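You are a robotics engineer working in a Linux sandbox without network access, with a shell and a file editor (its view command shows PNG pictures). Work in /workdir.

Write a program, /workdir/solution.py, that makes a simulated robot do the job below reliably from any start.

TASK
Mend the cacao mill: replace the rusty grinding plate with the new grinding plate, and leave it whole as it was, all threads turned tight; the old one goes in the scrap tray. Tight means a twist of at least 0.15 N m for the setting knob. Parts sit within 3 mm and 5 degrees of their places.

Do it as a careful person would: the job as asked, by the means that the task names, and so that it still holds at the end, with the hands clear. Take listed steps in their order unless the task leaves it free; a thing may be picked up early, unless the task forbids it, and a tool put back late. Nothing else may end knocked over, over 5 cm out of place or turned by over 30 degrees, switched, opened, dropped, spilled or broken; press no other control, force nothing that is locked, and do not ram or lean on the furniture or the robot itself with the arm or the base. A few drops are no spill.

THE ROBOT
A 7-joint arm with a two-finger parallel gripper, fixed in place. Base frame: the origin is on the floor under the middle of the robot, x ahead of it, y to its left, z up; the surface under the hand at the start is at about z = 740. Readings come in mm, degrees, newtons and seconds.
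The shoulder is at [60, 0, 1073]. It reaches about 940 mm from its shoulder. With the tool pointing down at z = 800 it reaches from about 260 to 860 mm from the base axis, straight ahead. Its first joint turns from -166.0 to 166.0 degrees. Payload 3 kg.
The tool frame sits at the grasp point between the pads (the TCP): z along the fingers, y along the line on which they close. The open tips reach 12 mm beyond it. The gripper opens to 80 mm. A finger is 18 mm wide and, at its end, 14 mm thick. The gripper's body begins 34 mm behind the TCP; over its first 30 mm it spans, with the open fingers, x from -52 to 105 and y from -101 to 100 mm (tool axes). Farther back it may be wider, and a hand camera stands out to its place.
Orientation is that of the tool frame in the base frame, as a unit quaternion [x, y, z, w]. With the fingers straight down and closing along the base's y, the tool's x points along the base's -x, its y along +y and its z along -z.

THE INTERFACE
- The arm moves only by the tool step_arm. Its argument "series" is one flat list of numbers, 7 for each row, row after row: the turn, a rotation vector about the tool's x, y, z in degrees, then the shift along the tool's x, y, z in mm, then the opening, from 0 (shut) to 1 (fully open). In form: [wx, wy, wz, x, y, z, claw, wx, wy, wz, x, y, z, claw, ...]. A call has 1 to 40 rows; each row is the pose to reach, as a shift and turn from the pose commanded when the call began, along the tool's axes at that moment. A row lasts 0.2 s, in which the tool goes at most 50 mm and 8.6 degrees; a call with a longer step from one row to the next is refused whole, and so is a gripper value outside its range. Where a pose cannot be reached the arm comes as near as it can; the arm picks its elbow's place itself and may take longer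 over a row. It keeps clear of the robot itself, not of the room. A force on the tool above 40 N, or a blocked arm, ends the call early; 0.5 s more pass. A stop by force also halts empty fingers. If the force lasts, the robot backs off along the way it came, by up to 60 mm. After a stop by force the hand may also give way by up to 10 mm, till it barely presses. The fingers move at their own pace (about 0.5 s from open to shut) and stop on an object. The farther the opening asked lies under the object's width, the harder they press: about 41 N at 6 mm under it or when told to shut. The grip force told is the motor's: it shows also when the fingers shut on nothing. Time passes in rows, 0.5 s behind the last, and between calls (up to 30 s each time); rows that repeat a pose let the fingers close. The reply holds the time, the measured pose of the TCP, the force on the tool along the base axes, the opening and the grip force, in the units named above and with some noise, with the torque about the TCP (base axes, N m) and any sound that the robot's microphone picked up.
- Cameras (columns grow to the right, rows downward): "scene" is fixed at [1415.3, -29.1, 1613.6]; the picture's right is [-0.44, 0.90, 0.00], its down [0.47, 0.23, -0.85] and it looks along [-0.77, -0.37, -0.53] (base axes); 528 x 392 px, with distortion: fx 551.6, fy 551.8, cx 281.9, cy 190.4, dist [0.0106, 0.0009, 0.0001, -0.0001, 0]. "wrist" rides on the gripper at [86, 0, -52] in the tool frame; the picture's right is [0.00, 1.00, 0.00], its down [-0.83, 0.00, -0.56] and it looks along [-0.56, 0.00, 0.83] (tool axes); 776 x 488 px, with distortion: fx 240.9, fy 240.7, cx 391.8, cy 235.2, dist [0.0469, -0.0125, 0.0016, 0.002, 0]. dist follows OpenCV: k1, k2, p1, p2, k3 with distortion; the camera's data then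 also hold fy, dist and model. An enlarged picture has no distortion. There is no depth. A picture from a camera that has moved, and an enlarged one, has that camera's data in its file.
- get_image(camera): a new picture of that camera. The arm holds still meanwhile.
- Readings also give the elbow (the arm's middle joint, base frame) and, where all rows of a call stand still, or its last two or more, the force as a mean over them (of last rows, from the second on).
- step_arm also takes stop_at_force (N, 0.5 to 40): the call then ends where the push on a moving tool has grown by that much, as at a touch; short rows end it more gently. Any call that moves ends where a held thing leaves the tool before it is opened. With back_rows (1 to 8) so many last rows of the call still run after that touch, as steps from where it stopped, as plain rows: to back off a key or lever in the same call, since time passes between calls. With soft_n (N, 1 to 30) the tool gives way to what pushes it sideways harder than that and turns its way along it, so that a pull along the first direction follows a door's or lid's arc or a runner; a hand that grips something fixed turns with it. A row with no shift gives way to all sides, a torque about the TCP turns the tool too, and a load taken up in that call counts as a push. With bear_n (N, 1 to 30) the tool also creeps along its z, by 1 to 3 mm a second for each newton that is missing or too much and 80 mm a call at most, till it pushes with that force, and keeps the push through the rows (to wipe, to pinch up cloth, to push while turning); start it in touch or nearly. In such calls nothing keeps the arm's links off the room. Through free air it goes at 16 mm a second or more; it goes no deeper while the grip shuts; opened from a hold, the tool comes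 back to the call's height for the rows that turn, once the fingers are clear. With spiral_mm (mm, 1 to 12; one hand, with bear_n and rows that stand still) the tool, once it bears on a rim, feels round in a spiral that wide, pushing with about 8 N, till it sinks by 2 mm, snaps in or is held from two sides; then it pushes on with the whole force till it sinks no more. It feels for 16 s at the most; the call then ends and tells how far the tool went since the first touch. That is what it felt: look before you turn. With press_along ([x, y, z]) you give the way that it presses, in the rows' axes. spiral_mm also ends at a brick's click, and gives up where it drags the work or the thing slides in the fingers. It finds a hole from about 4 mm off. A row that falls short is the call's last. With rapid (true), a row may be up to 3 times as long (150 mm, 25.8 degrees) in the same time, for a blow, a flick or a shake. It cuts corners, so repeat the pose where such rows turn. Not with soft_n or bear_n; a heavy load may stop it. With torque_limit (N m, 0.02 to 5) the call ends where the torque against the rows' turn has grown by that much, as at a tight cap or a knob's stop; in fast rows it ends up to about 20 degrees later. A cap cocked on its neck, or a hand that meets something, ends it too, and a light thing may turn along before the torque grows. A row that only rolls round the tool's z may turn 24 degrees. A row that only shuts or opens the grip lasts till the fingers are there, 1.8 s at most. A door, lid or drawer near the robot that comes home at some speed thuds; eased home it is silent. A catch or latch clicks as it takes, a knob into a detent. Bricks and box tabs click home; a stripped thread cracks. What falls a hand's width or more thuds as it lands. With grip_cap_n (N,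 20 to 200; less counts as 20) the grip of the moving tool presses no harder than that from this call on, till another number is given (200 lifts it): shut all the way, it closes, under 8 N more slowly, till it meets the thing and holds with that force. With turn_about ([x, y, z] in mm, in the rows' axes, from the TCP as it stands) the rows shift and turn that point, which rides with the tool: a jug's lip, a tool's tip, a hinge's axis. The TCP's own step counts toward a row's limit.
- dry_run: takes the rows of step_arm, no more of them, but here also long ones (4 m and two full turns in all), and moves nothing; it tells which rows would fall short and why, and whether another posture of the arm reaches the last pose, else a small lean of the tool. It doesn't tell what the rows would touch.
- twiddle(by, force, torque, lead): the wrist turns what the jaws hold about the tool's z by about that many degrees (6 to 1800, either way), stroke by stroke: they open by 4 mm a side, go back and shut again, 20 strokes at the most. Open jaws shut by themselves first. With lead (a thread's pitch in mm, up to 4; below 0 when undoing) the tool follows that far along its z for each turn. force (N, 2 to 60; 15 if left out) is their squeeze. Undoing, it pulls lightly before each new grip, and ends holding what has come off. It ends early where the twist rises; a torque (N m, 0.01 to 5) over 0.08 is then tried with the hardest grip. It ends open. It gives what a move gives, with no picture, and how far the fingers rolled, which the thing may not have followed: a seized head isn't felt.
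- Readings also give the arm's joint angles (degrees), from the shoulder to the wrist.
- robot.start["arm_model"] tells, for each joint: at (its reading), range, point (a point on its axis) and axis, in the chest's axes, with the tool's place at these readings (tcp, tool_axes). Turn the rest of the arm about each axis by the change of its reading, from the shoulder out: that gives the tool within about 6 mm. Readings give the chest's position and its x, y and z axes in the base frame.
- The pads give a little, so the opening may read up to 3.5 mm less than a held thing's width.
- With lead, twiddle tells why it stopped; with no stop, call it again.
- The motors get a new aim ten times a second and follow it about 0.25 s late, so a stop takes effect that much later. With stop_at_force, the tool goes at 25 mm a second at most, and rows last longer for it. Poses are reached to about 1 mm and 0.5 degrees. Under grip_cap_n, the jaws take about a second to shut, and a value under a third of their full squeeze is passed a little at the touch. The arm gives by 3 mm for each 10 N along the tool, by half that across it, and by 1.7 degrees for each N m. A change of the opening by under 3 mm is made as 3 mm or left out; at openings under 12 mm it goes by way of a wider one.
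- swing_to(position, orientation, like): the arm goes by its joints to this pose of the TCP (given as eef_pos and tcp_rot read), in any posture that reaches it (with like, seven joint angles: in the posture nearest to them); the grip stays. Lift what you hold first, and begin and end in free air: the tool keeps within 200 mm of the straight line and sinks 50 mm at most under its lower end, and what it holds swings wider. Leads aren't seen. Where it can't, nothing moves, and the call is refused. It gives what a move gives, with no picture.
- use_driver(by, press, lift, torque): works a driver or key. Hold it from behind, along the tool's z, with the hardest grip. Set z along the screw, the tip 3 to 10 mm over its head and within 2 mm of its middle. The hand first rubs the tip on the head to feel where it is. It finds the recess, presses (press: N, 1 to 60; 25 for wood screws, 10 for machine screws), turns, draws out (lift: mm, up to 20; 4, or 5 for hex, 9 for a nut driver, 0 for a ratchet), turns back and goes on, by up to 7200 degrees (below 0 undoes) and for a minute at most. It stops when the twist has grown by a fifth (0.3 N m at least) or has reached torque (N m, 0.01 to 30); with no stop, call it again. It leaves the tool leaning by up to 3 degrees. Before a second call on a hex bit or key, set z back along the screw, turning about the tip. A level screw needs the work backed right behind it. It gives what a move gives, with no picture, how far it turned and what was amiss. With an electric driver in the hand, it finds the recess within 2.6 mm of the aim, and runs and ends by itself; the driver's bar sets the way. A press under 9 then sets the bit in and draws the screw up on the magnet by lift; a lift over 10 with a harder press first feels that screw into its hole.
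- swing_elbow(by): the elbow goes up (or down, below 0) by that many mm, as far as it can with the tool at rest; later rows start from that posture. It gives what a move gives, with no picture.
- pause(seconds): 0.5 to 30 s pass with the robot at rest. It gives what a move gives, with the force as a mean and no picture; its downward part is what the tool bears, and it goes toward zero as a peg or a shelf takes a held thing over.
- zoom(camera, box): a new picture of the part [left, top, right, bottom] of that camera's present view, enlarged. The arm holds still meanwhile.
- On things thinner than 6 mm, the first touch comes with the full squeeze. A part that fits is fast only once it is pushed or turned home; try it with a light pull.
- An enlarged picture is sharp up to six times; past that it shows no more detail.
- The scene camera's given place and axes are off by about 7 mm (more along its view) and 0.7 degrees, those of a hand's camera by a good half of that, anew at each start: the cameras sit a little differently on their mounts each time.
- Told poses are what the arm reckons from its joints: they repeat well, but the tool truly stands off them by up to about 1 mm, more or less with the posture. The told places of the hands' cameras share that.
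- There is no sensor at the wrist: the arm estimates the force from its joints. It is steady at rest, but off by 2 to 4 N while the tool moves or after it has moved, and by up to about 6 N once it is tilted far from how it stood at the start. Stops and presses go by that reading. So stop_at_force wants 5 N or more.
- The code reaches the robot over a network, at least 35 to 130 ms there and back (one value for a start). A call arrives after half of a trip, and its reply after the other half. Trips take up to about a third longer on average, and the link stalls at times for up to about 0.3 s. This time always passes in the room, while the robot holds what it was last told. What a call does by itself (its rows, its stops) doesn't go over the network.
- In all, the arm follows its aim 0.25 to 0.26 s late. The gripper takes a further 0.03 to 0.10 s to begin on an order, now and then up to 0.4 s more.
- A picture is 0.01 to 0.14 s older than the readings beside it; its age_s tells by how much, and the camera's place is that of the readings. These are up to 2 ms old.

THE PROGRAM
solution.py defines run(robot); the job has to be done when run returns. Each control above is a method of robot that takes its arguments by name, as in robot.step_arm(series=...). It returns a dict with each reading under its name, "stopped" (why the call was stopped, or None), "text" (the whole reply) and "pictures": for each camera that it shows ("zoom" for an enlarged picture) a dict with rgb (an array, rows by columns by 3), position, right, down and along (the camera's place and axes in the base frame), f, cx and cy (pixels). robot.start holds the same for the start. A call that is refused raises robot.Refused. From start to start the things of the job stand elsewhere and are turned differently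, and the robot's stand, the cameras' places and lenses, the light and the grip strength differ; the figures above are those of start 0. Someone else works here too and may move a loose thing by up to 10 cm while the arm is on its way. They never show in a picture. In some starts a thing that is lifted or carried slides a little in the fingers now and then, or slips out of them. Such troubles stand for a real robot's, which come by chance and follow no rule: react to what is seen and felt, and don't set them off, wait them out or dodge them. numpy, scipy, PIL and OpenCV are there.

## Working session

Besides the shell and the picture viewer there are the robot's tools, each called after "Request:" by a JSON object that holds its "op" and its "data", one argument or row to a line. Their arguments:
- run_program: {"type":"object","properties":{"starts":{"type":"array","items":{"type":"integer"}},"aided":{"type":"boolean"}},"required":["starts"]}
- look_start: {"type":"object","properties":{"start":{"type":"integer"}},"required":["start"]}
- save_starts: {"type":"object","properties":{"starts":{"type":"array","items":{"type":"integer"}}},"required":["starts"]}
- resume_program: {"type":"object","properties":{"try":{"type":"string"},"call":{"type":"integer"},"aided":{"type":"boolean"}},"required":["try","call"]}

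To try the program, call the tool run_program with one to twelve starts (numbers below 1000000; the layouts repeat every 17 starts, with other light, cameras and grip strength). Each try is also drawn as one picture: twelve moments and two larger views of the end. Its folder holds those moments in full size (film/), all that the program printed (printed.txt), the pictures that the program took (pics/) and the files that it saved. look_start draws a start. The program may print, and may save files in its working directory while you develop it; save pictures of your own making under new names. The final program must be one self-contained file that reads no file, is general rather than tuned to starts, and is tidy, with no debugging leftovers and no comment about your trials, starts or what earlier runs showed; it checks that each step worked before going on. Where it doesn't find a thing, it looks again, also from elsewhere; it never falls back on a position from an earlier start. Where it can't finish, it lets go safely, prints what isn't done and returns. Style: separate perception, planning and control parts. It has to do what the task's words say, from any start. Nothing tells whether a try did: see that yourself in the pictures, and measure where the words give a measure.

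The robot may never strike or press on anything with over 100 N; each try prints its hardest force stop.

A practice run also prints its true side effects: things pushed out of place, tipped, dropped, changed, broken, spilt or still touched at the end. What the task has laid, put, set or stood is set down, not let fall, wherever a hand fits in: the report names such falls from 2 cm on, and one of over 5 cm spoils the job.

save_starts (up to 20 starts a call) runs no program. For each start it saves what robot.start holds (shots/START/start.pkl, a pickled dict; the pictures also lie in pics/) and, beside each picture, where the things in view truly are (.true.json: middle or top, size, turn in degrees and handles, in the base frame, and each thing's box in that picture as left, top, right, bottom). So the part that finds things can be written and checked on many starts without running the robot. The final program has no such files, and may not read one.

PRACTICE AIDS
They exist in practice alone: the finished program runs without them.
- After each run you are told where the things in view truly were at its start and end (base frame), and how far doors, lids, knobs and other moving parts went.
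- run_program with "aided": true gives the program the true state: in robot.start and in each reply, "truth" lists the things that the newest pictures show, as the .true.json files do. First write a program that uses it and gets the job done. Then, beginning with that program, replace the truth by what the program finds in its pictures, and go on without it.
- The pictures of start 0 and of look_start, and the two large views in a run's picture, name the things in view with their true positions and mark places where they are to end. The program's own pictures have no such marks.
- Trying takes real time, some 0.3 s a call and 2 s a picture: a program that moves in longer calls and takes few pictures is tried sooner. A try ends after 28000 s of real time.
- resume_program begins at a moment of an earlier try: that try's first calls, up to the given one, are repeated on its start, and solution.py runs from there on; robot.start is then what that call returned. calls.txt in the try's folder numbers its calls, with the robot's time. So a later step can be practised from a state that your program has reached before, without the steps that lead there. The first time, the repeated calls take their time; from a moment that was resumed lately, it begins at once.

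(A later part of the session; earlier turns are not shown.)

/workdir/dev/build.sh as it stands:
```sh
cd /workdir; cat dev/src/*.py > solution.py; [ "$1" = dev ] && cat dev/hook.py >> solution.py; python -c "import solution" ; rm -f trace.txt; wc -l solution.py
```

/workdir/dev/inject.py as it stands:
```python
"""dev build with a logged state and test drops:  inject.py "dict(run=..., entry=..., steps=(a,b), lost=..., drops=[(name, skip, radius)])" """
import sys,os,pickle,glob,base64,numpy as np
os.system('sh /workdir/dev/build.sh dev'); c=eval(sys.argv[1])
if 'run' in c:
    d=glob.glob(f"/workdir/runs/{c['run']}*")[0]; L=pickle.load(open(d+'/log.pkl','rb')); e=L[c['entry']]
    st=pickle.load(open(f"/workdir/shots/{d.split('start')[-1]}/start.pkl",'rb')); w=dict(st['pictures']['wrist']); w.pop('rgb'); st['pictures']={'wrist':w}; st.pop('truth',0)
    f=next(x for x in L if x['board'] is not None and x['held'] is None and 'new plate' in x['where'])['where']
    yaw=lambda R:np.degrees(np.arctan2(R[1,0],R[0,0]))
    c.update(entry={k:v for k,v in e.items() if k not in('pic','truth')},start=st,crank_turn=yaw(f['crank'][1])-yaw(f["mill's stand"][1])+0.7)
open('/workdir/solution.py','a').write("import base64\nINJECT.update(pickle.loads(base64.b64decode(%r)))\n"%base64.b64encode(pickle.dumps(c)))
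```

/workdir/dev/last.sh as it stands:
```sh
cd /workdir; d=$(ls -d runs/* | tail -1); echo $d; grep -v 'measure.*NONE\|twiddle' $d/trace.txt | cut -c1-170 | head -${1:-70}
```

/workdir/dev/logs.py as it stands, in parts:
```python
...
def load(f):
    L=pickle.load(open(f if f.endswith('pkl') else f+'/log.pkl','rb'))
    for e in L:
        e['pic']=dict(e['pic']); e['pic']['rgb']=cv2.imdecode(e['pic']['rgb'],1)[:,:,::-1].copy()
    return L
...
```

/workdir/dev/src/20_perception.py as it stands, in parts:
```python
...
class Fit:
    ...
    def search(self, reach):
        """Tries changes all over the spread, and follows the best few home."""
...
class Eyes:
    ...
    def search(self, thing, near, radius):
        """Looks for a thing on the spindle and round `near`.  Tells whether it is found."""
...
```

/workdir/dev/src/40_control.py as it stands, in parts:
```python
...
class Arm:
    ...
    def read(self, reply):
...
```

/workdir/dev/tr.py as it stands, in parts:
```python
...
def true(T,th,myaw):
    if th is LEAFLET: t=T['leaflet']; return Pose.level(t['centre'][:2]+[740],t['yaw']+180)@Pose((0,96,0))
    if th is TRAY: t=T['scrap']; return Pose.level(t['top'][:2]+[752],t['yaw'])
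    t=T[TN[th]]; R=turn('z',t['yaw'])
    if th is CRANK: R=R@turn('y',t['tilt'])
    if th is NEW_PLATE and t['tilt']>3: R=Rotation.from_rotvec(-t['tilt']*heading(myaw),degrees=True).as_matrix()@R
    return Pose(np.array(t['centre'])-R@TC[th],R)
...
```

```bash
cd /workdir && python dev/inject.py "dict(run='021_start115',entry=38,steps=[3,4,5,6],drops=[('runner',0,190)])"; grep -n "runner" runs/021_start115/trace.txt | head; sed -n 1,200p runs/021_start115/trace.txt | grep -n -A14 "FETCH runner" | head -40
```

```text
2062 solution.py
56: 345.1 FETCH runner
58: 351.2   measure runner err [-0.2 -0.3  0.9] yaw -0.6 tilt 0/0 sup 0.80 #36
60: 361.6   measure runner err [-0.5 -0.3  1. ] yaw -0.6 tilt 0/0 sup 0.77 #37
62: 372.2   held runner err [-0.3  0.4  0.3] yaw -0.7 tilt 0/0 ('slid', array([-0.3,  0. ,  0.1]), 0.0) sup 0.77 #38
65: 377.1   held runner err [-0.6  0.2  0.8] yaw 0.3 tilt 0/0 ('slid', array([-0., -0.,  0.]), 0.0) sup 0.80 #40
67: 385.0   measure runner err [-0.7 -0.7  0.8] yaw -0.2 tilt 0/0 sup 0.76 #41
94: 472.6   measure runner err [-0.4 -1.   0.6] yaw 0.6 tilt 0/0 sup 0.72 #54
96: 472.6 FETCH runner
98: 476.3   measure runner err [-0.1 -0.6  1.1] yaw 0.6 tilt 0/0 sup 0.72 #56
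100: 485.8   measure runner err [-0.2 -0.7  0.9] yaw 0.0 tilt 0/0 sup 0.71 #57
56: 345.1 FETCH runner
57- 351.2   at [ 603.5 -467.1  998.1] [ 0. -0. -0.] q [-34.  34.  -8.  81.   5.  66. -44.] gap 184
58- 351.2   measure runner err [-0.2 -0.3  0.9] yaw -0.6 tilt 0/0 sup 0.80 #36
59- 356.7   feel True [-0.5 -0.6  0.3] [-1.3 -0.9  1.8]
60- 361.6   measure runner err [-0.5 -0.3  1. ] yaw -0.6 tilt 0/0 sup 0.77 #37
61- 368.2   shut 15.7 [-0.   1.8 -0.9]
62- 372.2   held runner err [-0.3  0.4  0.3] yaw -0.7 tilt 0/0 ('slid', array([-0.3,  0. ,  0.1]), 0.0) sup 0.77 #38
63- 372.2 PARK 
64- 377.1   at [ 284.2 -446.7  873.9] [-1. -0. -0.] q [-46.  12. -16. 138.   6.  31. -67.] gap 222
65- 377.1   held runner err [-0.6  0.2  0.8] yaw 0.3 tilt 0/0 ('slid', array([-0., -0.,  0.]), 0.0) sup 0.80 #40
66- 381.9   feel False [-0.1  0.6 16.7] [ 0.   0.4 -1.8]
67- 385.0   measure runner err [-0.7 -0.7  0.8] yaw -0.2 tilt 0/0 sup 0.76 #41
68- 385.0 FETCH rusty plate
69- 389.6   at [ 605.7 -466.8  936.3] [ 45. -42.   0.] q [-21.  47. -15.  74. -31.  74. -64.] gap 115
70- 389.6   measure rusty plate err [ 0.6 -0.   1.4] yaw -0.4 tilt 0/0 sup 0.88 #42
--
96: 472.6 FETCH runner
97- 476.3   at [ 286.3 -446.4  875.4] [90.  0.  0.] q [ -58.   11.   -5.  137.    1.   32. -154.] gap 142
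98- 476.3   measure runner err [-0.1 -0.6  1.1] yaw 0.6 tilt 0/0 sup 0.72 #56
99- 480.9   feel True [0.4 0.4 0.4] [0.  1.4 0.5]
100- 485.8   measure runner err [-0.2 -0.7  0.9] yaw 0.0 tilt 0/0 sup 0.71 #57
101- 492.4   shut 16.0 [-1.6  0.9 -0.3]
102- 494.6   held runner err [-0.1 -0.4  1.2] yaw 0.0 tilt 0/0 ('slid', array([-0.4, -0. , -0.5]), 0.0) sup 0.76 #58
103- 494.6 INSERT runner
104- 499.5   at [ 606.6 -467.7  996. ] [91. -0. -0.] q [ -42.   35.    2.   80.   -1.   65. -131.] gap 182
105- 499.5   measure mill's stand err [ 0.5  0.1 -0.1] yaw -0.2 tilt 0/0 sup 0.70 #59
106- 499.5   held runner err [-0.3 -0.1  0.3] yaw 0.1 tilt 0/0 ('slid', array([-0.1, -0. ,  0.3]), 0.0) sup 0.74 #60
107- 515.1   feel False [-0.1 -0.3  5.6] [ 0.5  0.  -1.1]
108- 519.2   measure runner err [ 0.2 -1.2  1.3] yaw -0.5 tilt 0/0 sup 0.69 #61
109- 519.2   measure runner err [ 0.2 -1.2  1.4] yaw -0.5 tilt 0/0 sup 0.68 #62
110- 519.2   measure hopper err [ 0.8 -0.4  0.7] yaw 0.0 tilt 0/0 sup 0.90 #63
```

Request:
{"op": "resume_program", "data": {
  "try": "runs/021_start115",
  "call": 147,
  "aided": true
}}

```text
start 115: the program ran to its end; ended at 623 s after 164 calls; force stops 0; side effects: none; picture: runs/053_start115/film.png
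truly, at the start (base frame, mm): grinding plate middle [438.0, -428.0, 760.0], turned -122.0 degrees; mill runner middle [605.0, -467.0, 851.0], turned -180.0 degrees; copper hopper middle [605.0, -467.0, 850.0], turned -180.0 degrees; mill crank middle [565.0, -467.0, 898.0], turned -180.0 degrees; setting knob middle [605.0, -467.0, 905.0], turned -180.0 degrees; rusty grinding plate middle [605.0, -467.0, 806.0], turned -180.0 degrees; scrap top [415.0, -580.0, 756.0], turned -151.0 degrees
truly, at the end (base frame, mm): grinding plate middle [605.0, -467.0, 806.0], turned -180.0 degrees; mill runner middle [605.0, -466.0, 851.0], turned 91.0 degrees; copper hopper middle [605.0, -466.0, 850.0], turned 111.0 degrees; mill crank middle [467.0, -328.0, 775.0], turned -180.0 degrees; setting knob middle [724.0, -327.0, 764.0], turned 47.0 degrees; rusty grinding plate middle [428.0, -620.0, 761.0], turned 109.0 degrees; scrap top [428.0, -620.0, 753.0], turned -134.0 degrees; cacao mill stand middle [605.0, -467.0, 830.0], turned -180.0 degrees; cacao mill work board middle [605.0, -427.0, 746.0], turned -180.0 degrees; scrap tray middle [428.0, -621.0, 759.0], turned -134.0 degrees; leaflet middle [625.0, -791.0, 873.0], turned -177.0 degrees
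Setback: the runner slipped out of the fingers
Done: take off the runner and hopper
Setback: the tray is out of reach with this grip
Done: put the rusty plate in the scrap tray
Done: fit the new plate
Done: fit the runner and hopper
```

```bash
cd /workdir && sh dev/last.sh 110
```

```text
runs/053_start115
 372.2 FETCH runner
 372.2 PARK 
 377.6    !! None ['heard: thud'] [415.7, -455.1, 932.9] [0.7, 0.4, -0.4] [-40.1, 15.5, -12.3, 120.4, 4.9, 44.6, -54.7]
 377.6 DROPPED runner [-189.    12.3  103.4]
 379.0 TROUBLE ('the runner slipped out of the fingers',)
 379.0 BACK_OFF 
 381.7 FIND runner
 381.7   fallen {'any_way': True} runner err [-6.7 -6.8  8.7] yaw -44.8 tilt 91/105 sup 0.73 #5
 381.7 FETCH runner
 397.6   at [ 348.3 -531.6  825.6] [31. 31.  0.] q [ -71.   34.    4.  109.   39.   49. -128.] gap 104
 397.6   fallen {} runner err [-6.3 -7.9  8.1] yaw 29.5 tilt 90/105 sup 0.84 #6
 401.6   feel True [ 0.6 -0.2 -0. ] [ 0.5  1.6 -0.7]
 417.1   feel False [ 0.  -0.1  7.6] [-2.9  0.5  0.9]
 420.2 FIND runner
 420.2   measure runner err [ 0.1 -0.8  1.8] yaw -0.6 tilt 0/0 sup 0.60 #8
 424.1   at [ 414.4 -495.2  875.7] [47. -0.  0.] q [ -38.   26.  -16.  114.   11.   41. -108.] gap 141
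 424.1   fallen {} runner err [-0.1 -1.4  1.8] yaw -1.6 tilt 1/0 sup 0.77 #9
 428.0   feel True [0.4 0.  0.1] [-1.2  0.9  1.2]
 434.4   shut 16.0 [ 0.1  0.9 -0.8]
 436.6   held runner err [ 0.1 -0.2  0.4] yaw 0.1 tilt 0/0 ('slid', array([-0.6,  0. ,  0.6]), 0.0) sup 0.80 #10
 436.6 PARK 
 439.2   at [ 284.5 -447.4  875. ] [45. -0.  0.] q [ -42.   12.  -20.  137.    7.   32. -113.] gap 217
 439.2   held runner err [-0.1 -0.7  0.4] yaw 0.1 tilt 0/1 ('slid', array([0., 0., 0.]), 0.0) sup 0.80 #12
 444.2   feel False [-0.4  0.1 16.6] [-0.8  0.5 -3.3]
 447.3   measure runner err [-0.2  0.1  1.1] yaw -0.8 tilt 0/0 sup 0.76 #13
 447.3 FETCH rusty plate
 451.7   at [ 605.1 -467.7  937. ] [ 44. -42.   0.] q [-14.  48. -25.  74. -24.  72. -68.] gap 114
 451.7   measure rusty plate err [ 0.7 -0.2  1.3] yaw -0.1 tilt 0/0 sup 0.87 #14
 457.3   feel True [ 0.5 -0.9  0.4] [-1.7  1.   1.8]
 462.1   measure rusty plate err [ 0.1 -0.2  0.8] yaw -0.1 tilt 0/0 sup 0.88 #15
 468.7   shut 55.7 [-2.2 -0.7  0.2]
 473.1   held rusty plate err [-0.7 -0.1  0.6] yaw -0.0 tilt 0/0 ('slid', array([ 0.2,  0. , -0.6]), 0.0) sup 0.86 #16
 478.0   at [ 428.  -570.2  817.9] [ 54. -42.  -0.] q [-23.  47. -31. 102. -37.  33. -68.] gap 56
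 478.0 FIND scrap tray
 478.0   measure scrap tray err [ 0.3 -0.   0.5] yaw -0.5 tilt 7/6 sup 0.68 #20
 478.0 PARK 
 484.4   at [ 284.7 -326.5  813.5] [  9. -42.  -0.] q [ -5.  24. -37. 139. -24.  51. -32.] gap 77
 484.4   held rusty plate err [-0.1  0.8  1. ] yaw -0.4 tilt 0/0 ('slid', array([-0.2,  0. ,  0.1]), 0.1) sup 0.79 #22
 489.2   feel False [-0.1  0.7 17. ] [-0.5  1.2 -1. ]
 492.3   measure rusty plate err [ 0.4 -0.3  0.4] yaw -0.6 tilt 0/0 sup 0.84 #23
 492.3 TROUBLE ('the tray is out of reach with this grip',)
 492.3 BACK_OFF 
 495.5 FETCH rusty plate
 499.6   at [ 285.8 -327.3  813.1] [-51. -15.   0.] q [-17.  16. -36. 146.  14.  37. -15.] gap 98
 499.6   measure rusty plate err [-0.4 -0.  -0.1] yaw -0.5 tilt 0/0 sup 0.82 #24
 504.1   feel True [0.3 0.3 0.1] [-0.2  0.   0. ]
 505.0   measure rusty plate err [-0.3  0.   0.1] yaw -0.5 tilt 0/0 sup 0.79 #25
 507.8   shut 55.0 [-0.2  0.2  0.2]
 509.9   held rusty plate err [-0.3  0.5  0.1] yaw -0.5 tilt 0/0 ('slid', array([ 0.7,  0. , -0.1]), 0.0) sup 0.76 #26
 515.3   at [ 428.3 -621.   812.5] [-85. -15.  -0.] q [-44.  64. -30.  60.  33.  78.  11.] gap 81
 515.3   measure scrap tray err [-0.3  0.5  0.4] yaw -0.5 tilt 7/6 sup 0.64 #27
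 515.3   held rusty plate err [0.1 0.4 0.3] yaw -0.2 tilt 0/0 ('slid', array([-0.2,  0. ,  0.1]), 0.4) sup 0.70 #28
 520.7   feel False [ 0.4 -0.3 15.4] [ 0.3  0.4 -2.4]
 523.8   measure rusty plate err [-0.4 -1.1 -0.5] yaw -0.3 tilt 0/6 sup 0.54 #29
 523.8 FETCH new plate
 527.3   at [ 438.1 -427.1  815.1] [-63. -42.   0.] q [-34.  53. -23.  80.  23.  94.  -1.] gap 73
 527.3   measure new plate err [-0.8 -0.9  1.1] yaw -0.6 tilt 0/0 sup 0.86 #30
 531.7   feel True [-0.4 -0.3  0.2] [-0.5  2.4  1.5]
 536.5   measure new plate err [-0.6 -0.8  1.2] yaw -0.6 tilt 0/0 sup 0.87 #31
 543.1   shut 55.0 [0.6 1.6 0.2]
 545.3   held new plate err [-0.6  0.3  1.3] yaw -0.3 tilt 0/0 ('slid', array([ 0.9,  0. , -0.2]), 0.4) sup 0.81 #32
 545.3 INSERT new plate
 550.1   at [ 605.2 -466.7  935.4] [-121.  -42.   -0.] q [-37.  51. -22.  66.  55.  89.  53.] gap 113
 550.1   measure mill's stand err [-0.5  0.5 -0.1] yaw -0.1 tilt 0/0 sup 0.72 #33
 550.1   held new plate err [0.6 0.6 1.1] yaw 0.0 tilt 0/0 ('slid', array([-0.,  0., -0.]), 0.1) sup 0.87 #34
 567.2   feel False [ 0.2 -0.1  6.6] [0.7 2.7 0.2]
 571.8   measure new plate err [-1.  -0.5  1.7] yaw -0.2 tilt 0/0 sup 0.92 #35
 576.3   at [ 247.9 -511.1  924.7] [-120.    0.   -0.] q [-20.  17. -50. 127.  20.  43.  36.] gap 199
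 576.3   measure runner err [0.1 0.4 1. ] yaw 0.0 tilt 0/0 sup 0.67 #36
 576.3   measure hopper err [ 0.1 -0.2  0.2] yaw 0.0 tilt 0/0 sup 0.90 #37
 576.3 FETCH runner
 581.0   at [ 284.8 -447.2  875.6] [-45.  -0.  -0.] q [-27.  14. -35. 137.  14.  32. -29.] gap 142
 581.0   measure runner err [-0.3  0.3  1.2] yaw 0.0 tilt 0/0 sup 0.78 #38
 585.5   feel True [-0.2  0.   0.3] [1.3 1.2 0. ]
 586.4   measure runner err [-0.4  0.3  0.9] yaw -0.2 tilt 0/0 sup 0.78 #39
 593.8   shut 15.7 [-0.7 -0.7 -0.8]
 596.7   held runner err [-0.7  0.4  0.7] yaw -0.3 tilt 0/0 ('slid', array([ 0.4, -0. , -1.2]), 0.0) sup 0.81 #40
 596.7 INSERT runner
 601.5   at [ 605.1 -468.3  995.5] [-89.  -0.   0.] q [-16.  39. -33.  79.  22.  68.  37.] gap 181
 601.5   measure mill's stand err [-0.1  0.1 -0.1] yaw -0.3 tilt 0/0 sup 0.72 #41
 601.5   held runner err [ 0.3  0.3 -0.3] yaw -0.1 tilt 0/1 ('slid', array([ 0.1,  0. , -0.1]), 0.0) sup 0.78 #42
 608.7   feel False [ 0.5  0.1 83.5] [-1.4  1.6 -1.6]
 617.8   spiral [ 605.3 -466.1  890.8] stopped in row 10: it sank and bears again, or is held from two sides; the commanded pose is now the measured one
 621.9   measure runner err [ 0.  -0.2  0.9] yaw -1.2 tilt 0/0 sup 0.72 #43
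 621.9   measure runner err [-0.  -0.1  0.9] yaw -0.1 tilt 0/0 sup 0.73 #44
 621.9   measure hopper err [-0.4  0.1  0.3] yaw -0.0 tilt 0/0 sup 0.91 #45
 621.9 END 30.304353542
```

View /workdir/runs/053_start115/film.png

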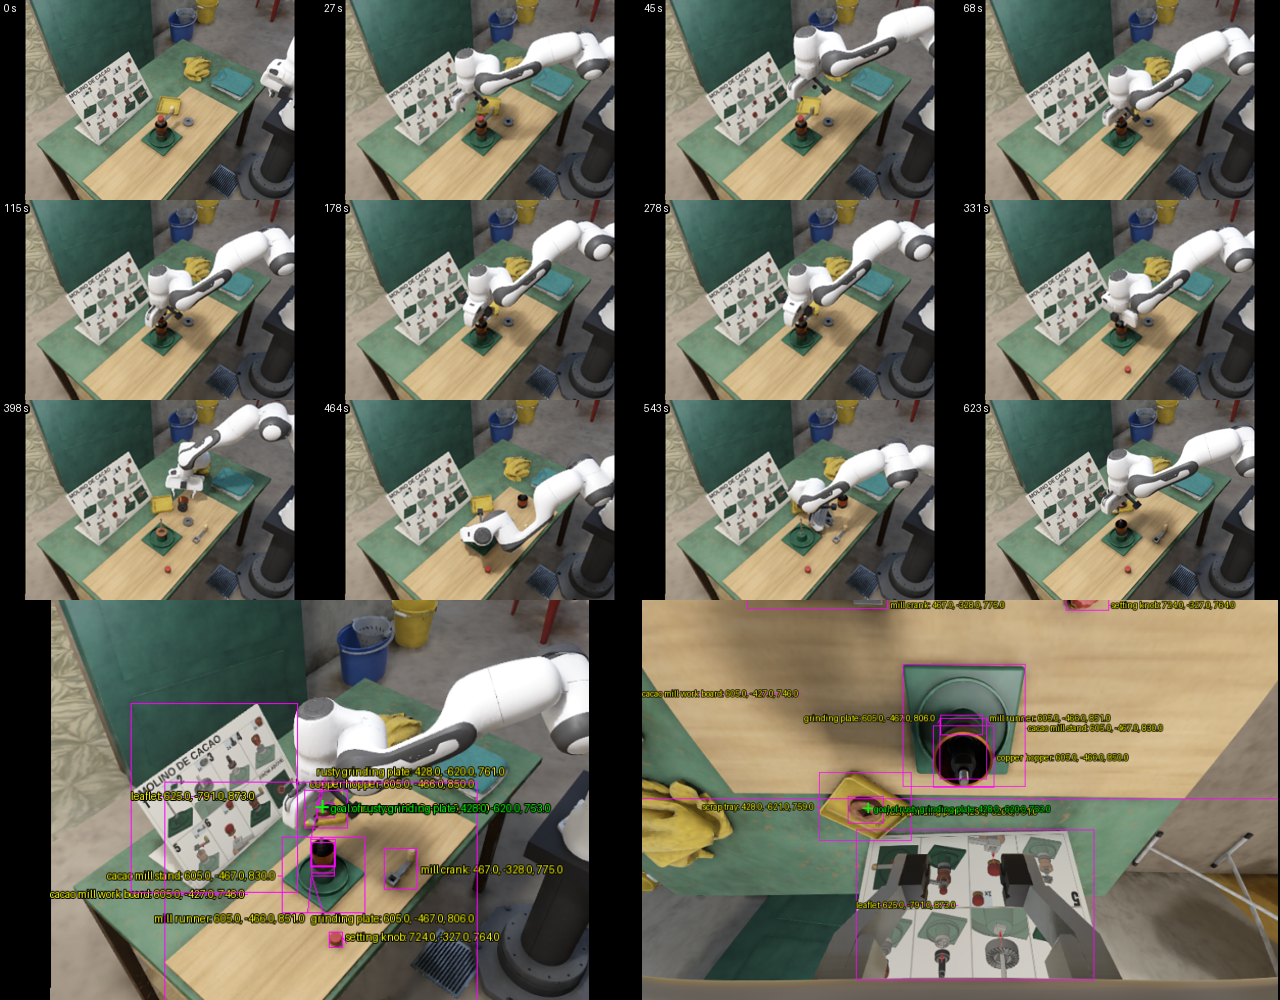

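```bash
cd /workdir && ls runs/052_start403 && cat > dev/margin.py <<'E'
import sys,glob,pickle,numpy as np
def wrap(a,p): return (a+p/2)%p-p/2
for pat in sys.argv[1:]:
  for d in sorted(glob.glob(f'/workdir/runs/{pat}*')):
    try: L=pickle.load(open(d+'/log.pkl','rb'))
    except Exception: continue
    first={}
    for e in L:
        for n,t in e['truth'].items(): first.setdefault(n,t)
    last=L[-1]['truth']; out=[]
    for n,m,p in (('grinding plate','rusty grinding plate',90),('mill runner',)*2+(90,),('copper hopper',)*2+(360,),('mill crank',)*2+(360,),('setting knob',)*2+(1e-9,)):
        if n in last and m in first:
            a,b=first[m],last[n]; out.append('%s %s %+d°/%d'%(n.split()[-1][:5],(np.array(b['centre'])-a['centre']).astype(int),wrap(b['yaw']-a['yaw'],p),b['tilt']))
    print(d[-12:],' | '.join(out))
E
python dev/margin.py 021 022 052; grep -n -A40 "FETCH crank" runs/052_start403/trace.txt | tail -52 | cut -c1-170
```

```text
calls.txt
film
film.png
log.pkl
pics
printed.txt
solution.py
trace.txt
021_start113 plate [-2 -1  0] +0°/0 | runne [-1  0  0] +1°/0 | hoppe [-1  0  0] +1°/0 | crank [0 1 1] -1°/0 | knob [-1  0 -1] +0°/0
021_start114 plate [0 0 0] +0°/0 | runne [ 0 -1  0] +0°/0 | hoppe [ 0 -1  0] +1°/0 | crank [-2  0  1] -2°/0 | knob [ 1  0 -1] +0°/0
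021_start115 plate [1 1 0] +0°/0 | runne [0 1 0] +0°/0 | hoppe [-1  0  0] +0°/0 | crank [1 2 1] -2°/0 | knob [ 0  0 -1] +0°/0
021_start116 plate [ 0 -1  0] +0°/0 | runne [ 0 -1  0] +0°/0 | hoppe [-1 -2  0] -1°/0 | crank [-1  1  1] -3°/0 | knob [ 0  0 -1] +0°/0
021_start118 plate [ 0 -1  0] +0°/0 | runne [0 0 0] +1°/0 | hoppe [ 0 -1  0] +1°/0 | crank [2 1 1] -1°/0 | knob [ 0 -1 -1] +0°/0
022_start204 plate [1 0 0] +0°/0 | runne [0 1 0] +2°/0 | hoppe [0 1 0] +2°/0 | crank [1 1 1] +0°/0 | knob [ 0  0 -1] +0°/0
022_start205 plate [0 0 0] +0°/0 | runne [-1  1  0] +1°/0 | hoppe [0 0 0] +4°/0 | crank [0 0 1] -1°/0 | knob [ 0  0 -1] +0°/0
022_start206 plate [-1  0  0] +0°/0 | runne [-1  0  0] +2°/0 | hoppe [-1  0  0] +2°/0 | crank [-1  1  1] +0°/0 | knob [ 0  0 -1] +0°/0
022_start207 plate [ 0 -1  0] +0°/0 | runne [0 0 0] +1°/0 | hoppe [-1  0  0] +1°/0 | crank [0 1 1] -1°/0 | knob [ 0  0 -1] +0°/0
022_start208 plate [1 0 0] +0°/0 | runne [0 0 0] +1°/0 | hoppe [0 0 0] +1°/0 | crank [0 1 1] -1°/0 | knob [ 0  0 -1] +0°/0
022_start209 plate [ 0 -1  0] +0°/0 | runne [ 0 -1  0] +2°/0 | hoppe [ 0 -1  0] +2°/0 | crank [0 0 1] -1°/0 | knob [ 0  0 -1] +0°/0
022_start210 plate [-1 -1  0] +0°/0 | runne [-1 -1  0] +1°/0 | hoppe [-1 -2  0] +1°/0 | crank [ 1 -1  1] -1°/0 | knob [-1  0 -1] +0°/0
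022_start211 plate [1 0 0] +0°/0 | runne [ 0 -1  0] +1°/0 | hoppe [ 0 -1  0] +1°/0 | crank [-2 -1  1] -1°/0 | knob [ 0  0 -1] +0°/0
022_start212 plate [1 0 0] +0°/0 | runne [0 0 0] +1°/0 | hoppe [0 0 0] +2°/0 | crank [-1  0  1] -1°/0 | knob [ 0  0 -1] +0°/0
022_start213 plate [-106 -226  -46] +1°/0 | runne [0 0 0] +0°/0 | hoppe [0 0 0] +0°/0 | crank [0 0 0] +0°/2 | knob [0 0 0] +0°/0
022_start214 plate [1 0 0] +0°/0 | runne [0 0 0] +1°/0 | hoppe [0 0 0] +1°/0 | crank [-1  1  1] -1°/0 | knob [ 0  0 -1] +0°/0
022_start218 plate [1 0 0] +0°/0 | runne [0 0 0] +2°/0 | hoppe [2 0 0] +2°/0 | crank [-113   47 -132] +2°/90 | knob [   1  199 -141] +0°/0
052_start213 plate [1 0 0] +0°/0 | runne [0 0 0] +1°/0 | hoppe [1 1 0] +3°/0 | crank [0 1 1] -1°/0 | knob [ 1  0 -1] +0°/0
052_start218 plate [1 0 0] -1°/0 | runne [ 0 -1  0] +2°/0 | hoppe [ 0 -1  0] +2°/0 | crank [1 0 1] +0°/0 | knob [ 0  0 -1] +0°/0
052_start400 plate [1 0 0] +0°/0 | runne [0 0 0] +2°/0 | hoppe [1 0 0] +2°/0 | crank [0 0 1] +0°/0 | knob [ 0  0 -1] +0°/0
052_start401 plate [-1  0  0] +0°/0 | runne [-1 -1  0] +0°/0 | hoppe [-1 -1  0] +0°/0 | crank [-2  0  1] -2°/0 | knob [-1  0 -1] +0°/0
052_start402 plate [0 0 0] +0°/0 | runne [0 0 0] +2°/0 | hoppe [0 1 0] +2°/0 | crank [1 1 1] +0°/0 | knob [ 0  0 -1] +0°/0
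052_start403 plate [0 0 0] +0°/0 | runne [0 0 0] -1°/0 | hoppe [-1  0  0] -1°/0 | crank [-3  0  1] -3°/0 | knob [ 0  0 -1] +0°/0
052_start404 plate [0 0 0] +0°/0 | runne [0 1 0] +3°/0 | hoppe [1 1 0] +3°/0 | crank [1 0 1] +1°/0 | knob [ 0  0 -1] +0°/0
052_start405 plate [0 0 0] +0°/0 | runne [-1 -1  0] +1°/0 | hoppe [-1 -1  0] +1°/0 | crank [-1  1  1] -1°/0 | knob [ 0  0 -1] +0°/0
052_start406 plate [1 0 0] -1°/0 | runne [0 0 0] +1°/0 | hoppe [-1  0  0] +1°/0 | crank [1 1 1] -2°/0 | knob [ 0  1 -1] +0°/0
052_start407 plate [0 0 0] +0°/0 | runne [0 0 0] +1°/0 | hoppe [0 0 0] +1°/0 | crank [2 1 1] +0°/0 | knob [ 0  0 -1] +0°/0
052_start408 plate [ 0 -1  0] +0°/0 | runne [-1 -1  0] +2°/0 | hoppe [ 0 -1  0] +2°/0 | crank [ 0 -1  1] +0°/0 | knob [ 0  0 -1] +0°/0
052_start409 plate [-1  0  0] +0°/0 | runne [-1  0  0] +1°/0 | hoppe [-1 -1  0] +1°/0 | crank [ 0 -1  1] -1°/0 | knob [ 0  0 -1] +0°/0
75- 450.0   at [169.2 509.4 819.6] [135. -42.  -0.] q [ 75.  35.  13. 109. -38.  74. -23.] gap 83
76- 450.0   measure scrap tray err [1.  0.9 0.1] yaw 0.0 tilt 0/0 sup 0.59 #45
77- 450.0   held rusty plate err [-0.3 -0.3  0.2] yaw 0.1 tilt 0/1 ('slid', array([-0.3,  0. ,  0.1]), 0.1) sup 0.85 #46
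78- 455.6   feel False [ 0.6 -0.2 16.5] [-0.5  3.5 -3. ]
79- 458.9   measure rusty plate err [0.2 0.6 0.8] yaw 0.1 tilt 0/0 sup 0.87 #47
80- 458.9 FETCH new plate
81- 462.8   at [137.9 630.1 815.6] [-174.  -42.   -0.] q [ 79.  40.  14. 105. -68.  57. -46.] gap 50
82- 462.8   measure new plate err [1.5 0.3 1.8] yaw 0.2 tilt 0/0 sup 0.89 #48
83- 467.8   feel True [0.1 0.3 0. ] [ 0.1  0.9 -2.5]
84- 469.9   measure new plate err [1.7 0.4 1.6] yaw 0.2 tilt 0/0 sup 0.90 #49
--
112: 555.4 FETCH crank
113- 562.9   at [-31.2 565.  820.2] [135.   0.  -0.] q [ 70.  31.  28. 121. -26.  33. -19.] gap 111
114- 562.9   measure crank err [ 1.   1.1 -1.2] yaw 0.3 tilt 0/0 sup 0.74 #64
115- 570.9   feel True [-0.2  0.2 -0.5] [-0.3 -0.9 -1.2]
116- 576.2   measure crank err [ 1.4  0.3 -0. ] yaw 0.1 tilt 1/0 sup 0.75 #65
117- 583.4   shut 29.6 [-2.2  0.5 -1.6]
118- 585.8   held crank err [ 0.6 -0.2  0.1] yaw 0.3 tilt 1/0 ('slid', array([ 0.4,  0. , -0.5]), 0.0) sup 0.76 #66
119- 585.8 INSERT crank
120- 589.9   at [  9.1 724.3 935.4] [136.  -1.  -0.] q [ 73.  44.  29.  79. -22.  63. -30.] gap 122
121- 589.9   measure mill's stand err [ 1.   0.5 -0.1] yaw -0.1 tilt 0/0 sup 0.63 #67
122- 589.9   held crank err [ 2.  -0.9  0.3] yaw 0.9 tilt 0/1 ('slid', array([ 0.4,  0. , -0.3]), 0.0) sup 0.76 #68
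123- 600.1   feel False [ 0.7  0.4 17.9] [ 2.1 -2.4 -2.7]
124- 607.1   spiral [ 12.3 725.2 903.2] stopped in row 10: it sank and bears again, or is held from two sides; the commanded pose is now the measured one
125- 616.6   spiral [  7.2 722.7 890.2] stopped in row 10: it sank and bears again, or is held from two sides; the commanded pose is now the measured one
126- 620.0   measure crank err [ 0.9 -0.1  1.4] yaw -0.6 tilt 4/5 sup 0.84 #69
127- 620.0 FETCH setting knob
128- 627.7   at [-190.7  724.1  818.4] [139.   0.   0.] q [ 93.  62.  27.  64. -27.  60. -18.] gap 115
129- 627.7   measure setting knob err [1.8 0.2 0.7] yaw -0.0 tilt 0/0 sup 0.64 #70
130- 631.9   feel True [ 0.2  0.1 -0.5] [-0.1  0.5 -0.2]
131- 637.1   measure setting knob err [2.  0.  0.6] yaw 0.0 tilt 0/0 sup 0.73 #71
132- 644.4   shut 26.8 [-0.3  1.1 -1. ]
133- 646.7   held setting knob err [ 1.1 -0.6  0.6] yaw 0.0 tilt 0/0 ('slid', array([-0.2,  0. , -0.2]), 0.0) sup 0.76 #72
134- 646.7 INSERT setting knob
135- 650.3   at [  9.  723.3 958.8] [135.  -0.   0.] q [ 72.  42.  30.  79. -21.  64. -30.] gap 145
136- 650.3   measure mill's stand err [ 1.1  0.5 -0.1] yaw -0.0 tilt 0/0 sup 0.70 #73
137- 650.3   held setting knob err [ 0.9 -0.7  0.1] yaw -0.0 tilt 0/0 ('slid', array([ 0.1,  0. , -0.1]), 0.0) sup 0.75 #74
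138- 659.5   feel False [-0.2  0.5 13.3] [ 2.   1.7 -0.8]
139- 664.4   spiral [  9.4 722.1 921.4] stopped in row 10: it sank and bears again, or is held from two sides; the commanded pose is now the measured one
140- 670.5   measure setting knob err [2.2 1.5 0.7] yaw 0.0 tilt 0/0 sup 0.72 #75
141- 696.0   twiddle 360  [  8.9 723.1 920. ] [ 1.4  2.  -1.3] [ 83.  41.  15.  81. -11.  59.  56.]
142- 702.1   measure setting knob err [2.  1.5 0.5] yaw 0.0 tilt 0/0 sup 0.73 #76
143- 724.2   twiddle 360  [  8.3 722.8 919.6] [-1.9  2.1 -1.5] [ 82.  41.  15.  82. -12.  58.  57.]
144- 730.9   measure setting knob err [ 2.6  1.3 -0.1] yaw -0.0 tilt 0/0 sup 0.72 #77
145- 756.0   twiddle 360  [  9.  723.3 918.5] [ 0.9  0.6 -1.7] [ 82.  42.  16.  81. -12.  59.  56.]
146- 762.1   measure setting knob err [2.2 1.5 1.1] yaw -0.0 tilt 0/0 sup 0.72 #78
147- 787.2   twiddle 360  [  9.  723.5 917.6] [-2.1  0.9 -1.6] [ 82.  42.  16.  82. -12.  58.  57.]
148- 793.6   measure setting knob err [2.2 1.8 0.9] yaw -0.0 tilt 0/0 sup 0.71 #79
149- 818.2   twiddle 360  [  8.5 722.9 916.7] [ 0.9  1.9 -2.8] [ 82.  42.  16.  82. -12.  58.  56.]
150- 824.6   measure setting knob err [2.1 1.7 0.7] yaw 0.0 tilt 0/0 sup 0.71 #80
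151- 849.3   twiddle 360  [  8.5 723.2 913.9] [ 1.4  0.1 -3.1] [ 82.  42.  16.  81. -12.  59.  57.]
152- 855.7   measure setting knob err [2.3 1.5 0.3] yaw -0.0 tilt 0/0 sup 0.70 #81
```

```bash
cd /workdir && python - <<'E'
import glob,json
for s in range(17):
    T={}
    for f in glob.glob(f'shots/{s}/pics/*.true.json'):
        j=json.load(open(f)); j=j if isinstance(j,list) else j.get('things',j)
        for t in j: T[t['name']]=t
    g=lambda n:(T[n]['yaw'],T[n]['tilt']) if n in T else None
    print(s,g('cacao mill stand'),g('mill crank'),g('mill runner'),g('copper hopper'),g('rusty grinding plate'))
E
for d in runs/052_start*; do echo $d $(grep -m1 'measure crank' $d/trace.txt | cut -c1-80) '||' $(grep 'measure runner' $d/trace.txt | tail -1| cut -c8-70); done; sed -n 96,112p runs/052_start403/trace.txt | cut -c1-150
```

```text
0 None (-180.0, 2) (-180.0, 0) (-180.0, 0) (-180.0, 0)
1 None (90.0, 2) (90.0, 0) (90.0, 0) (90.0, 0)
2 None (-45.0, 2) (-45.0, 0) (-45.0, 0) (-45.0, 0)
3 None (-135.0, 2) (-135.0, 0) (-135.0, 0) (-135.0, 0)
4 None (-135.0, 2) (-135.0, 0) (-135.0, 0) (-135.0, 0)
5 None (-90.0, 2) (-90.0, 0) (-90.0, 0) (-90.0, 0)
6 None (135.0, 2) (135.0, 0) (135.0, 0) (135.0, 0)
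7 None (-45.0, 2) (-45.0, 0) (-45.0, 0) (-45.0, 0)
8 None (-45.0, 2) (-45.0, 0) (-45.0, 0) (-45.0, 0)
9 None (-135.0, 2) (-135.0, 0) (-135.0, 0) (-135.0, 0)
10 None (-90.0, 2) (-90.0, 0) (-90.0, 0) (-90.0, 0)
11 None (-180.0, 2) (-180.0, 0) (-180.0, 0) (-180.0, 0)
12 None (-45.0, 2) (-45.0, 0) (-45.0, 0) (-45.0, 0)
13 None (-180.0, 2) (-180.0, 0) (-180.0, 0) (-180.0, 0)
14 None (-135.0, 2) (-135.0, 0) (-135.0, 0) (-135.0, 0)
15 None (180.0, 2) (180.0, 0) (-180.0, 0) (180.0, 0)
16 None (-135.0, 2) (-135.0, 0) (-135.0, 0) (-135.0, 0)
runs/052_start213 39.8 measure crank err [1.1 0.2 2.5] yaw 0.4 tilt 3/2 sup 0.66 #12 || measure runner err [1.3 0.1 0.8] yaw -0.6 tilt 0/0 sup 0.73 #
runs/052_start218 38.0 measure crank err [1.2 1.3 3.9] yaw 1.0 tilt 3/2 sup 0.67 #12 || measure runner err [1. 0.3 1.1] yaw 0.4 tilt 0/0 sup 0.74 #6
runs/052_start400 40.7 measure crank err [0.2 0. 3.9] yaw 1.3 tilt 3/2 sup 0.67 #12 || measure runner err [-0.9 -0.2 1.3] yaw 0.4 tilt 0/0 sup 0.73
runs/052_start401 38.9 measure crank err [-0.6 0.2 1.3] yaw 0.1 tilt 1/2 sup 0.72 #12 || measure runner err [-0.9 0.7 0.2] yaw -0.7 tilt 0/0 sup 0.7
runs/052_start402 39.4 measure crank err [ 0.4 -0.4 2.1] yaw 0.8 tilt 1/2 sup 0.73 #12 || measure runner err [-0.8 0.9 2.4] yaw -0.3 tilt 0/0 sup 0.7
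runs/052_start403 39.1 measure crank err [-1.2 1.1 5.4] yaw -0.5 tilt 1/2 sup 0.65 #12 || measure runner err [1.2 0.2 0.6] yaw 0.9 tilt 0/0 sup 0.71 #6
runs/052_start404 43.0 measure crank err [ 0.1 -0.5 3.9] yaw 0.6 tilt 3/2 sup 0.68 #12 || measure runner err [-0.2 -1.3 1.5] yaw 0.2 tilt 0/0 sup 0.70
runs/052_start405 40.0 measure crank err [-1.7 -0.1 2.8] yaw 0.3 tilt 2/2 sup 0.70 #12 || measure runner err [-0.3 -0.2 0.4] yaw 0.0 tilt 0/0 sup 0.80
runs/052_start406 40.1 measure crank err [ 0.4 -2.2 1.6] yaw 0.4 tilt 2/2 sup 0.70 #12 || measure runner err [ 0.7 -1.6 1.4] yaw -0.9 tilt 0/0 sup 0.7
runs/052_start407 41.0 measure crank err [1.9 2.4 1.8] yaw 0.8 tilt 2/2 sup 0.72 #12 || measure runner err [1.4 1.9 1.2] yaw 0.4 tilt 0/0 sup 0.75 #6
runs/052_start408 40.9 measure crank err [ 0.4 -0.3 3.2] yaw 1.6 tilt 4/2 sup 0.64 #12 || measure runner err [-0.8 -0.3 1. ] yaw -0.3 tilt 0/0 sup 0.7
runs/052_start409 50.2 measure crank err [-0.3 -0.8 2.4] yaw 0.0 tilt 2/2 sup 0.62 #12 || measure runner err [-0.4 0.2 1.3] yaw 0.5 tilt 0/0 sup 0.79
 511.3 FETCH runner
 514.8   at [-129.8  643.6  874.9] [-136.   -0.   -0.] q [ 70.  44.  43.  97. -36.  53. -97.] gap 139
 514.8   measure runner err [0.5 1.  0.7] yaw -0.2 tilt 0/0 sup 0.71 #56
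 519.9   feel True [0.2 0.2 0.2] [-1.7  0.3 -2. ]
 525.1   measure runner err [0.4 1.3 0.7] yaw -0.5 tilt 0/0 sup 0.69 #57
 529.2   shut 16.0 [ 0.2 -0.7 -3.2]
 531.4   held runner err [0.7 0.6 0.2] yaw -0.3 tilt 0/0 ('slid', array([-1. ,  0. ,  0.1]), 0.0) sup 0.71 #58
 531.4 INSERT runner
 536.3   at [  8.8 724.3 998.1] [-134.   -0.    0.] q [  64.   44.   44.   76.  -31.   72. -116.] gap 185
 536.3   measure mill's stand err [ 0.9  0.2 -0.1] yaw -0.0 tilt 0/0 sup 0.73 #59
 536.3   held runner err [0.3 0.4 0.1] yaw -0.5 tilt 0/1 ('slid', array([ 0.,  0., -0.]), 0.0) sup 0.74 #60
 542.2   feel False [-0.2  0.4 82.9] [ 0.8 -0.5 -3.5]
 551.0   spiral [  9.7 724.3 891.8] stopped in row 10: it sank and bears again, or is held from two sides; the commanded pose is now the measured one
 555.4   measure runner err [1.1 0.2 0.6] yaw 1.2 tilt 0/0 sup 0.73 #61
 555.4   measure runner err [1.2 0.2 0.6] yaw 0.9 tilt 0/0 sup 0.71 #62
 555.4   measure hopper err [1.3 0.4 0.7] yaw -0.0 tilt 0/0 sup 0.91 #63
 555.4 FETCH crank
```

```bash
cd /workdir && python - <<'E'
import glob,pickle,numpy as np
def wrap(a,p): return (a+p/2)%p-p/2
for d in sorted(glob.glob('runs/052*')):
    L=pickle.load(open(d+'/log.pkl','rb')); y0=next(e['truth']['mill crank']['yaw'] for e in L if 'mill crank' in e['truth'])
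    ax=np.array(L[-1]['truth']['cacao mill stand']['centre'][:2]); seq=[]
    for e in L[30:]:
        T=e['truth']; r,c=T['mill runner'],T['mill crank']
        if np.linalg.norm(np.array(r['centre'][:2])-ax)<5 and r['centre'][2]<853 and np.linalg.norm(np.array(T['rusty grinding plate']['centre'][:2])-ax)>50:
            on=np.linalg.norm(np.array(c['centre'][:2])-ax)<50 and c['centre'][2]<901 and c['centre'][2]>890
            s='%+d'%wrap(r['yaw']-y0,90)+('/%+d'%wrap(c['yaw']-y0,360) if on else '')
            if not seq or seq[-1][0]!=s: seq.append((s,e['tag']))
    print(d[-3:],' '.join('%s(%s)'%x for x in seq))
E
```

```text
213 +2(t562) +1/+1(t605) +1/-1(t824)
218 +2(t564) +2/+2(t605) +2/+0(t819)
400 +2(t578) +2/+2(t620) +2/+0(t836)
401 +1(t587) +0/+0(t650) +0/-2(t859)
402 +2(t548) +2/+2(t583) +2/+1(t766) +2/+0(t795)
403 +0(t555) +1/+1(t620) -1/-1(t670) -1/-3(t856)
404 +2(t565) +3/+3(t617) +3/+1(t832)
405 +1(t585) +1/+1(t647) +1/-1(t865)
406 +2(t600) +1/+1(t665) +1/+0(t860) +1/-1(t892) +1/-2(t919)
407 +2(t529) +1/+1(t575) +1/+2(t752) +1/+0(t778)
408 +3(t626) +2/+2(t672) +2/+0(t886)
409 +1(t660) +1/+1(t718) +1/-1(t926)
```

```bash
cd /workdir && for f in runs/*/trace.txt; do grep -q DROPPED $f && continue; grep -H -B1 'slipped out' $f | grep '!!\|TROUBLE' | cut -c1-130 | sed 's/trace.txt.//;s/runs.//;s/stopped in row//;s/the held thing left the tool//' ; done; ls runs | wc -l; du -sh runs; df -h /workdir | tail -1
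```

```text
016_start22/ 401.3    !!  17: ; the commanded pose is now the measured on
016_start22/ 401.3 TROUBLE ('the runner slipped out of the fingers',)
017_start9/ 350.1    !!  14: ; the commanded pose is now the measured one
017_start9/ 350.1 TROUBLE ('the crank slipped out of the fingers',)
018_start110/ 292.1    !!  12: ; the commanded pose is now the measured o
018_start110/ 292.1 TROUBLE ('the setting knob slipped out of the fingers',)
018_start110/ 386.7    !!  9: ; the commanded pose is now the measured on
018_start110/ 386.7 TROUBLE ('the runner slipped out of the fingers',)
018_start110/ 452.9    !!  14: ; the commanded pose is now the measured o
018_start110/ 452.9 TROUBLE ('the rusty plate slipped out of the fingers',)
018_start110/ 550.9    !!  4: ; the commanded pose is now the measured on
018_start110/ 550.9 TROUBLE ('the runner slipped out of the fingers',)
021_start113/ 292.1    !!  4: ; the commanded pose is now the measured on
021_start113/ 292.1 TROUBLE ('the setting knob slipped out of the fingers',)
022_start205/ 524.8    !!  6: ; the commanded pose is now the measured on
022_start205/ 524.8 TROUBLE ('the runner slipped out of the fingers',)
022_start218/ 441.5    !!  7: ; the commanded pose is now the measured on
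022_start218/ 441.5 TROUBLE ('the new plate slipped out of the fingers',)
022_start218/ 608.3    !!  7: ; the commanded pose is now the measured on
022_start218/ 608.3 TROUBLE ('the crank slipped out of the fingers',)
052_start401/ 395.5    !!  17: ; the commanded pose is now the measured o
052_start401/ 395.5 TROUBLE ('the rusty plate slipped out of the fingers',)
052_start409/ 512.2    !!  8: ; the commanded pose is now the measured on
052_start409/ 512.2 TROUBLE ('the new plate slipped out of the fingers',)
92
5.7G	runs
/dev/vda        252G  7.3G   74G   9% /
```

```bash
cd /workdir && for f in runs/*/trace.txt; do grep -q DROPPED $f && continue; grep -q 'slipped out' $f || continue; python - "$f" <<'E'
import sys,re
L=open(sys.argv[1]).read().split('\n')
for i,l in enumerate(L):
    if 'slipped out' in l and 'TROUBLE' in l:
        lastshut=[x for x in L[:i] if ' shut ' in x][-1].split()[0]
        prev=[x for x in L[:i-1] if not 'measure' in x and '!!' not in x][-1]
        pos=re.search(r'\] (\[[-\d., ]+\])',L[i-1]); nxt=[x for x in L[i:] if ('measure' in x or 'fallen' in x) and 'NONE' not in x][:1]
        print(sys.argv[1][5:17],l.split()[0],'dt %.1f'%(float(l.split()[0])-float(lastshut)),l.split("'the ")[1].split(' slipped')[0],'|',prev[7:30],'|',pos and pos.group(1),'|',nxt and nxt[0][7:80])
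E
done
```

```text
016_start22/ 401.3 dt 4.0 runner |   shut 16.0 [ 1.  -0.4  | [516.5, 653.5, 997.1] |   measure runner err [-0.1 -1.7  1.1] yaw -0.3 tilt 0/0 sup 0.81 #40
017_start9/t 350.1 dt 5.8 crank | PARK  | [633.5, 172.8, 822.1] |   measure crank err [ 1.   0.1 -0.4] yaw 0.2 tilt 0/0 sup 0.72 #34
018_start110 292.1 dt 5.3 setting knob | PARK  | [-12.1, 710.5, 818.0] |   measure setting knob err [-0.4 -1.2 -0.2] yaw 0.0 tilt 0/0 sup 0.68 #47
018_start110 386.7 dt 2.1 runner |   shut 15.9 [ 0.5  1.6  | [148.5, 650.3, 945.2] |   measure runner err [ 0.1 -1.2  0.1] yaw -0.8 tilt 0/0 sup 0.78 #65
018_start110 452.9 dt 8.3 rusty plate |   held rusty plate err  | [287.1, 462.2, 873.7] |   measure rusty plate err [ 0.4 -0.7 -0.9] yaw -0.3 tilt 0/0 sup 0.83 #76
018_start110 550.9 dt 3.9 runner | INSERT runner | [-65.2, 733.3, 897.3] |   measure runner err [-0.5 -1.1 -0.6] yaw -0.7 tilt 0/0 sup 0.77 #93
021_start113 292.1 dt 1.3 setting knob |   shut 26.5 [-1.  -1.1  | [704.6, -467.2, 951.7] |   measure setting knob err [-0.  -1.3  1.4] yaw 0.0 tilt 0/0 sup 0.65 #29
022_start205 524.8 dt 1.6 runner |   shut 15.9 [0.5 0.3 0. | [742.5, -222.3, 862.4] |   measure runner err [0.4 1.8 1.6] yaw 0.0 tilt 0/0 sup 0.67 #66
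022_start218 441.5 dt 2.0 new plate |   shut 55.6 [ 1.3  0.7  | [768.6, -84.7, 807.1] |   measure new plate err [1.3 0.5 1.7] yaw 0.7 tilt 20/20 sup 0.79 #51
022_start218 608.3 dt 4.6 crank | INSERT crank | [707.4, 112.4, 910.3] |   measure crank err [139.3 -55.5 136.3] yaw 38.7 tilt 2/90 sup 0.57 #93
052_start401 395.5 dt 4.0 rusty plate |   shut 55.2 [1.2 1.4 1. | [716.2, 304.6, 927.0] |   measure rusty plate err [ 0.6 -1.  -0.1] yaw 4.6 tilt 0/16 sup 0.64 #44
052_start409 512.2 dt 2.6 new plate |   shut 55.1 [-2.7 -0.   | [761.1, 235.2, 815.2] |   measure new plate err [-1.2  0.1  1.2] yaw 0.6 tilt 0/0 sup 0.87 #57
```

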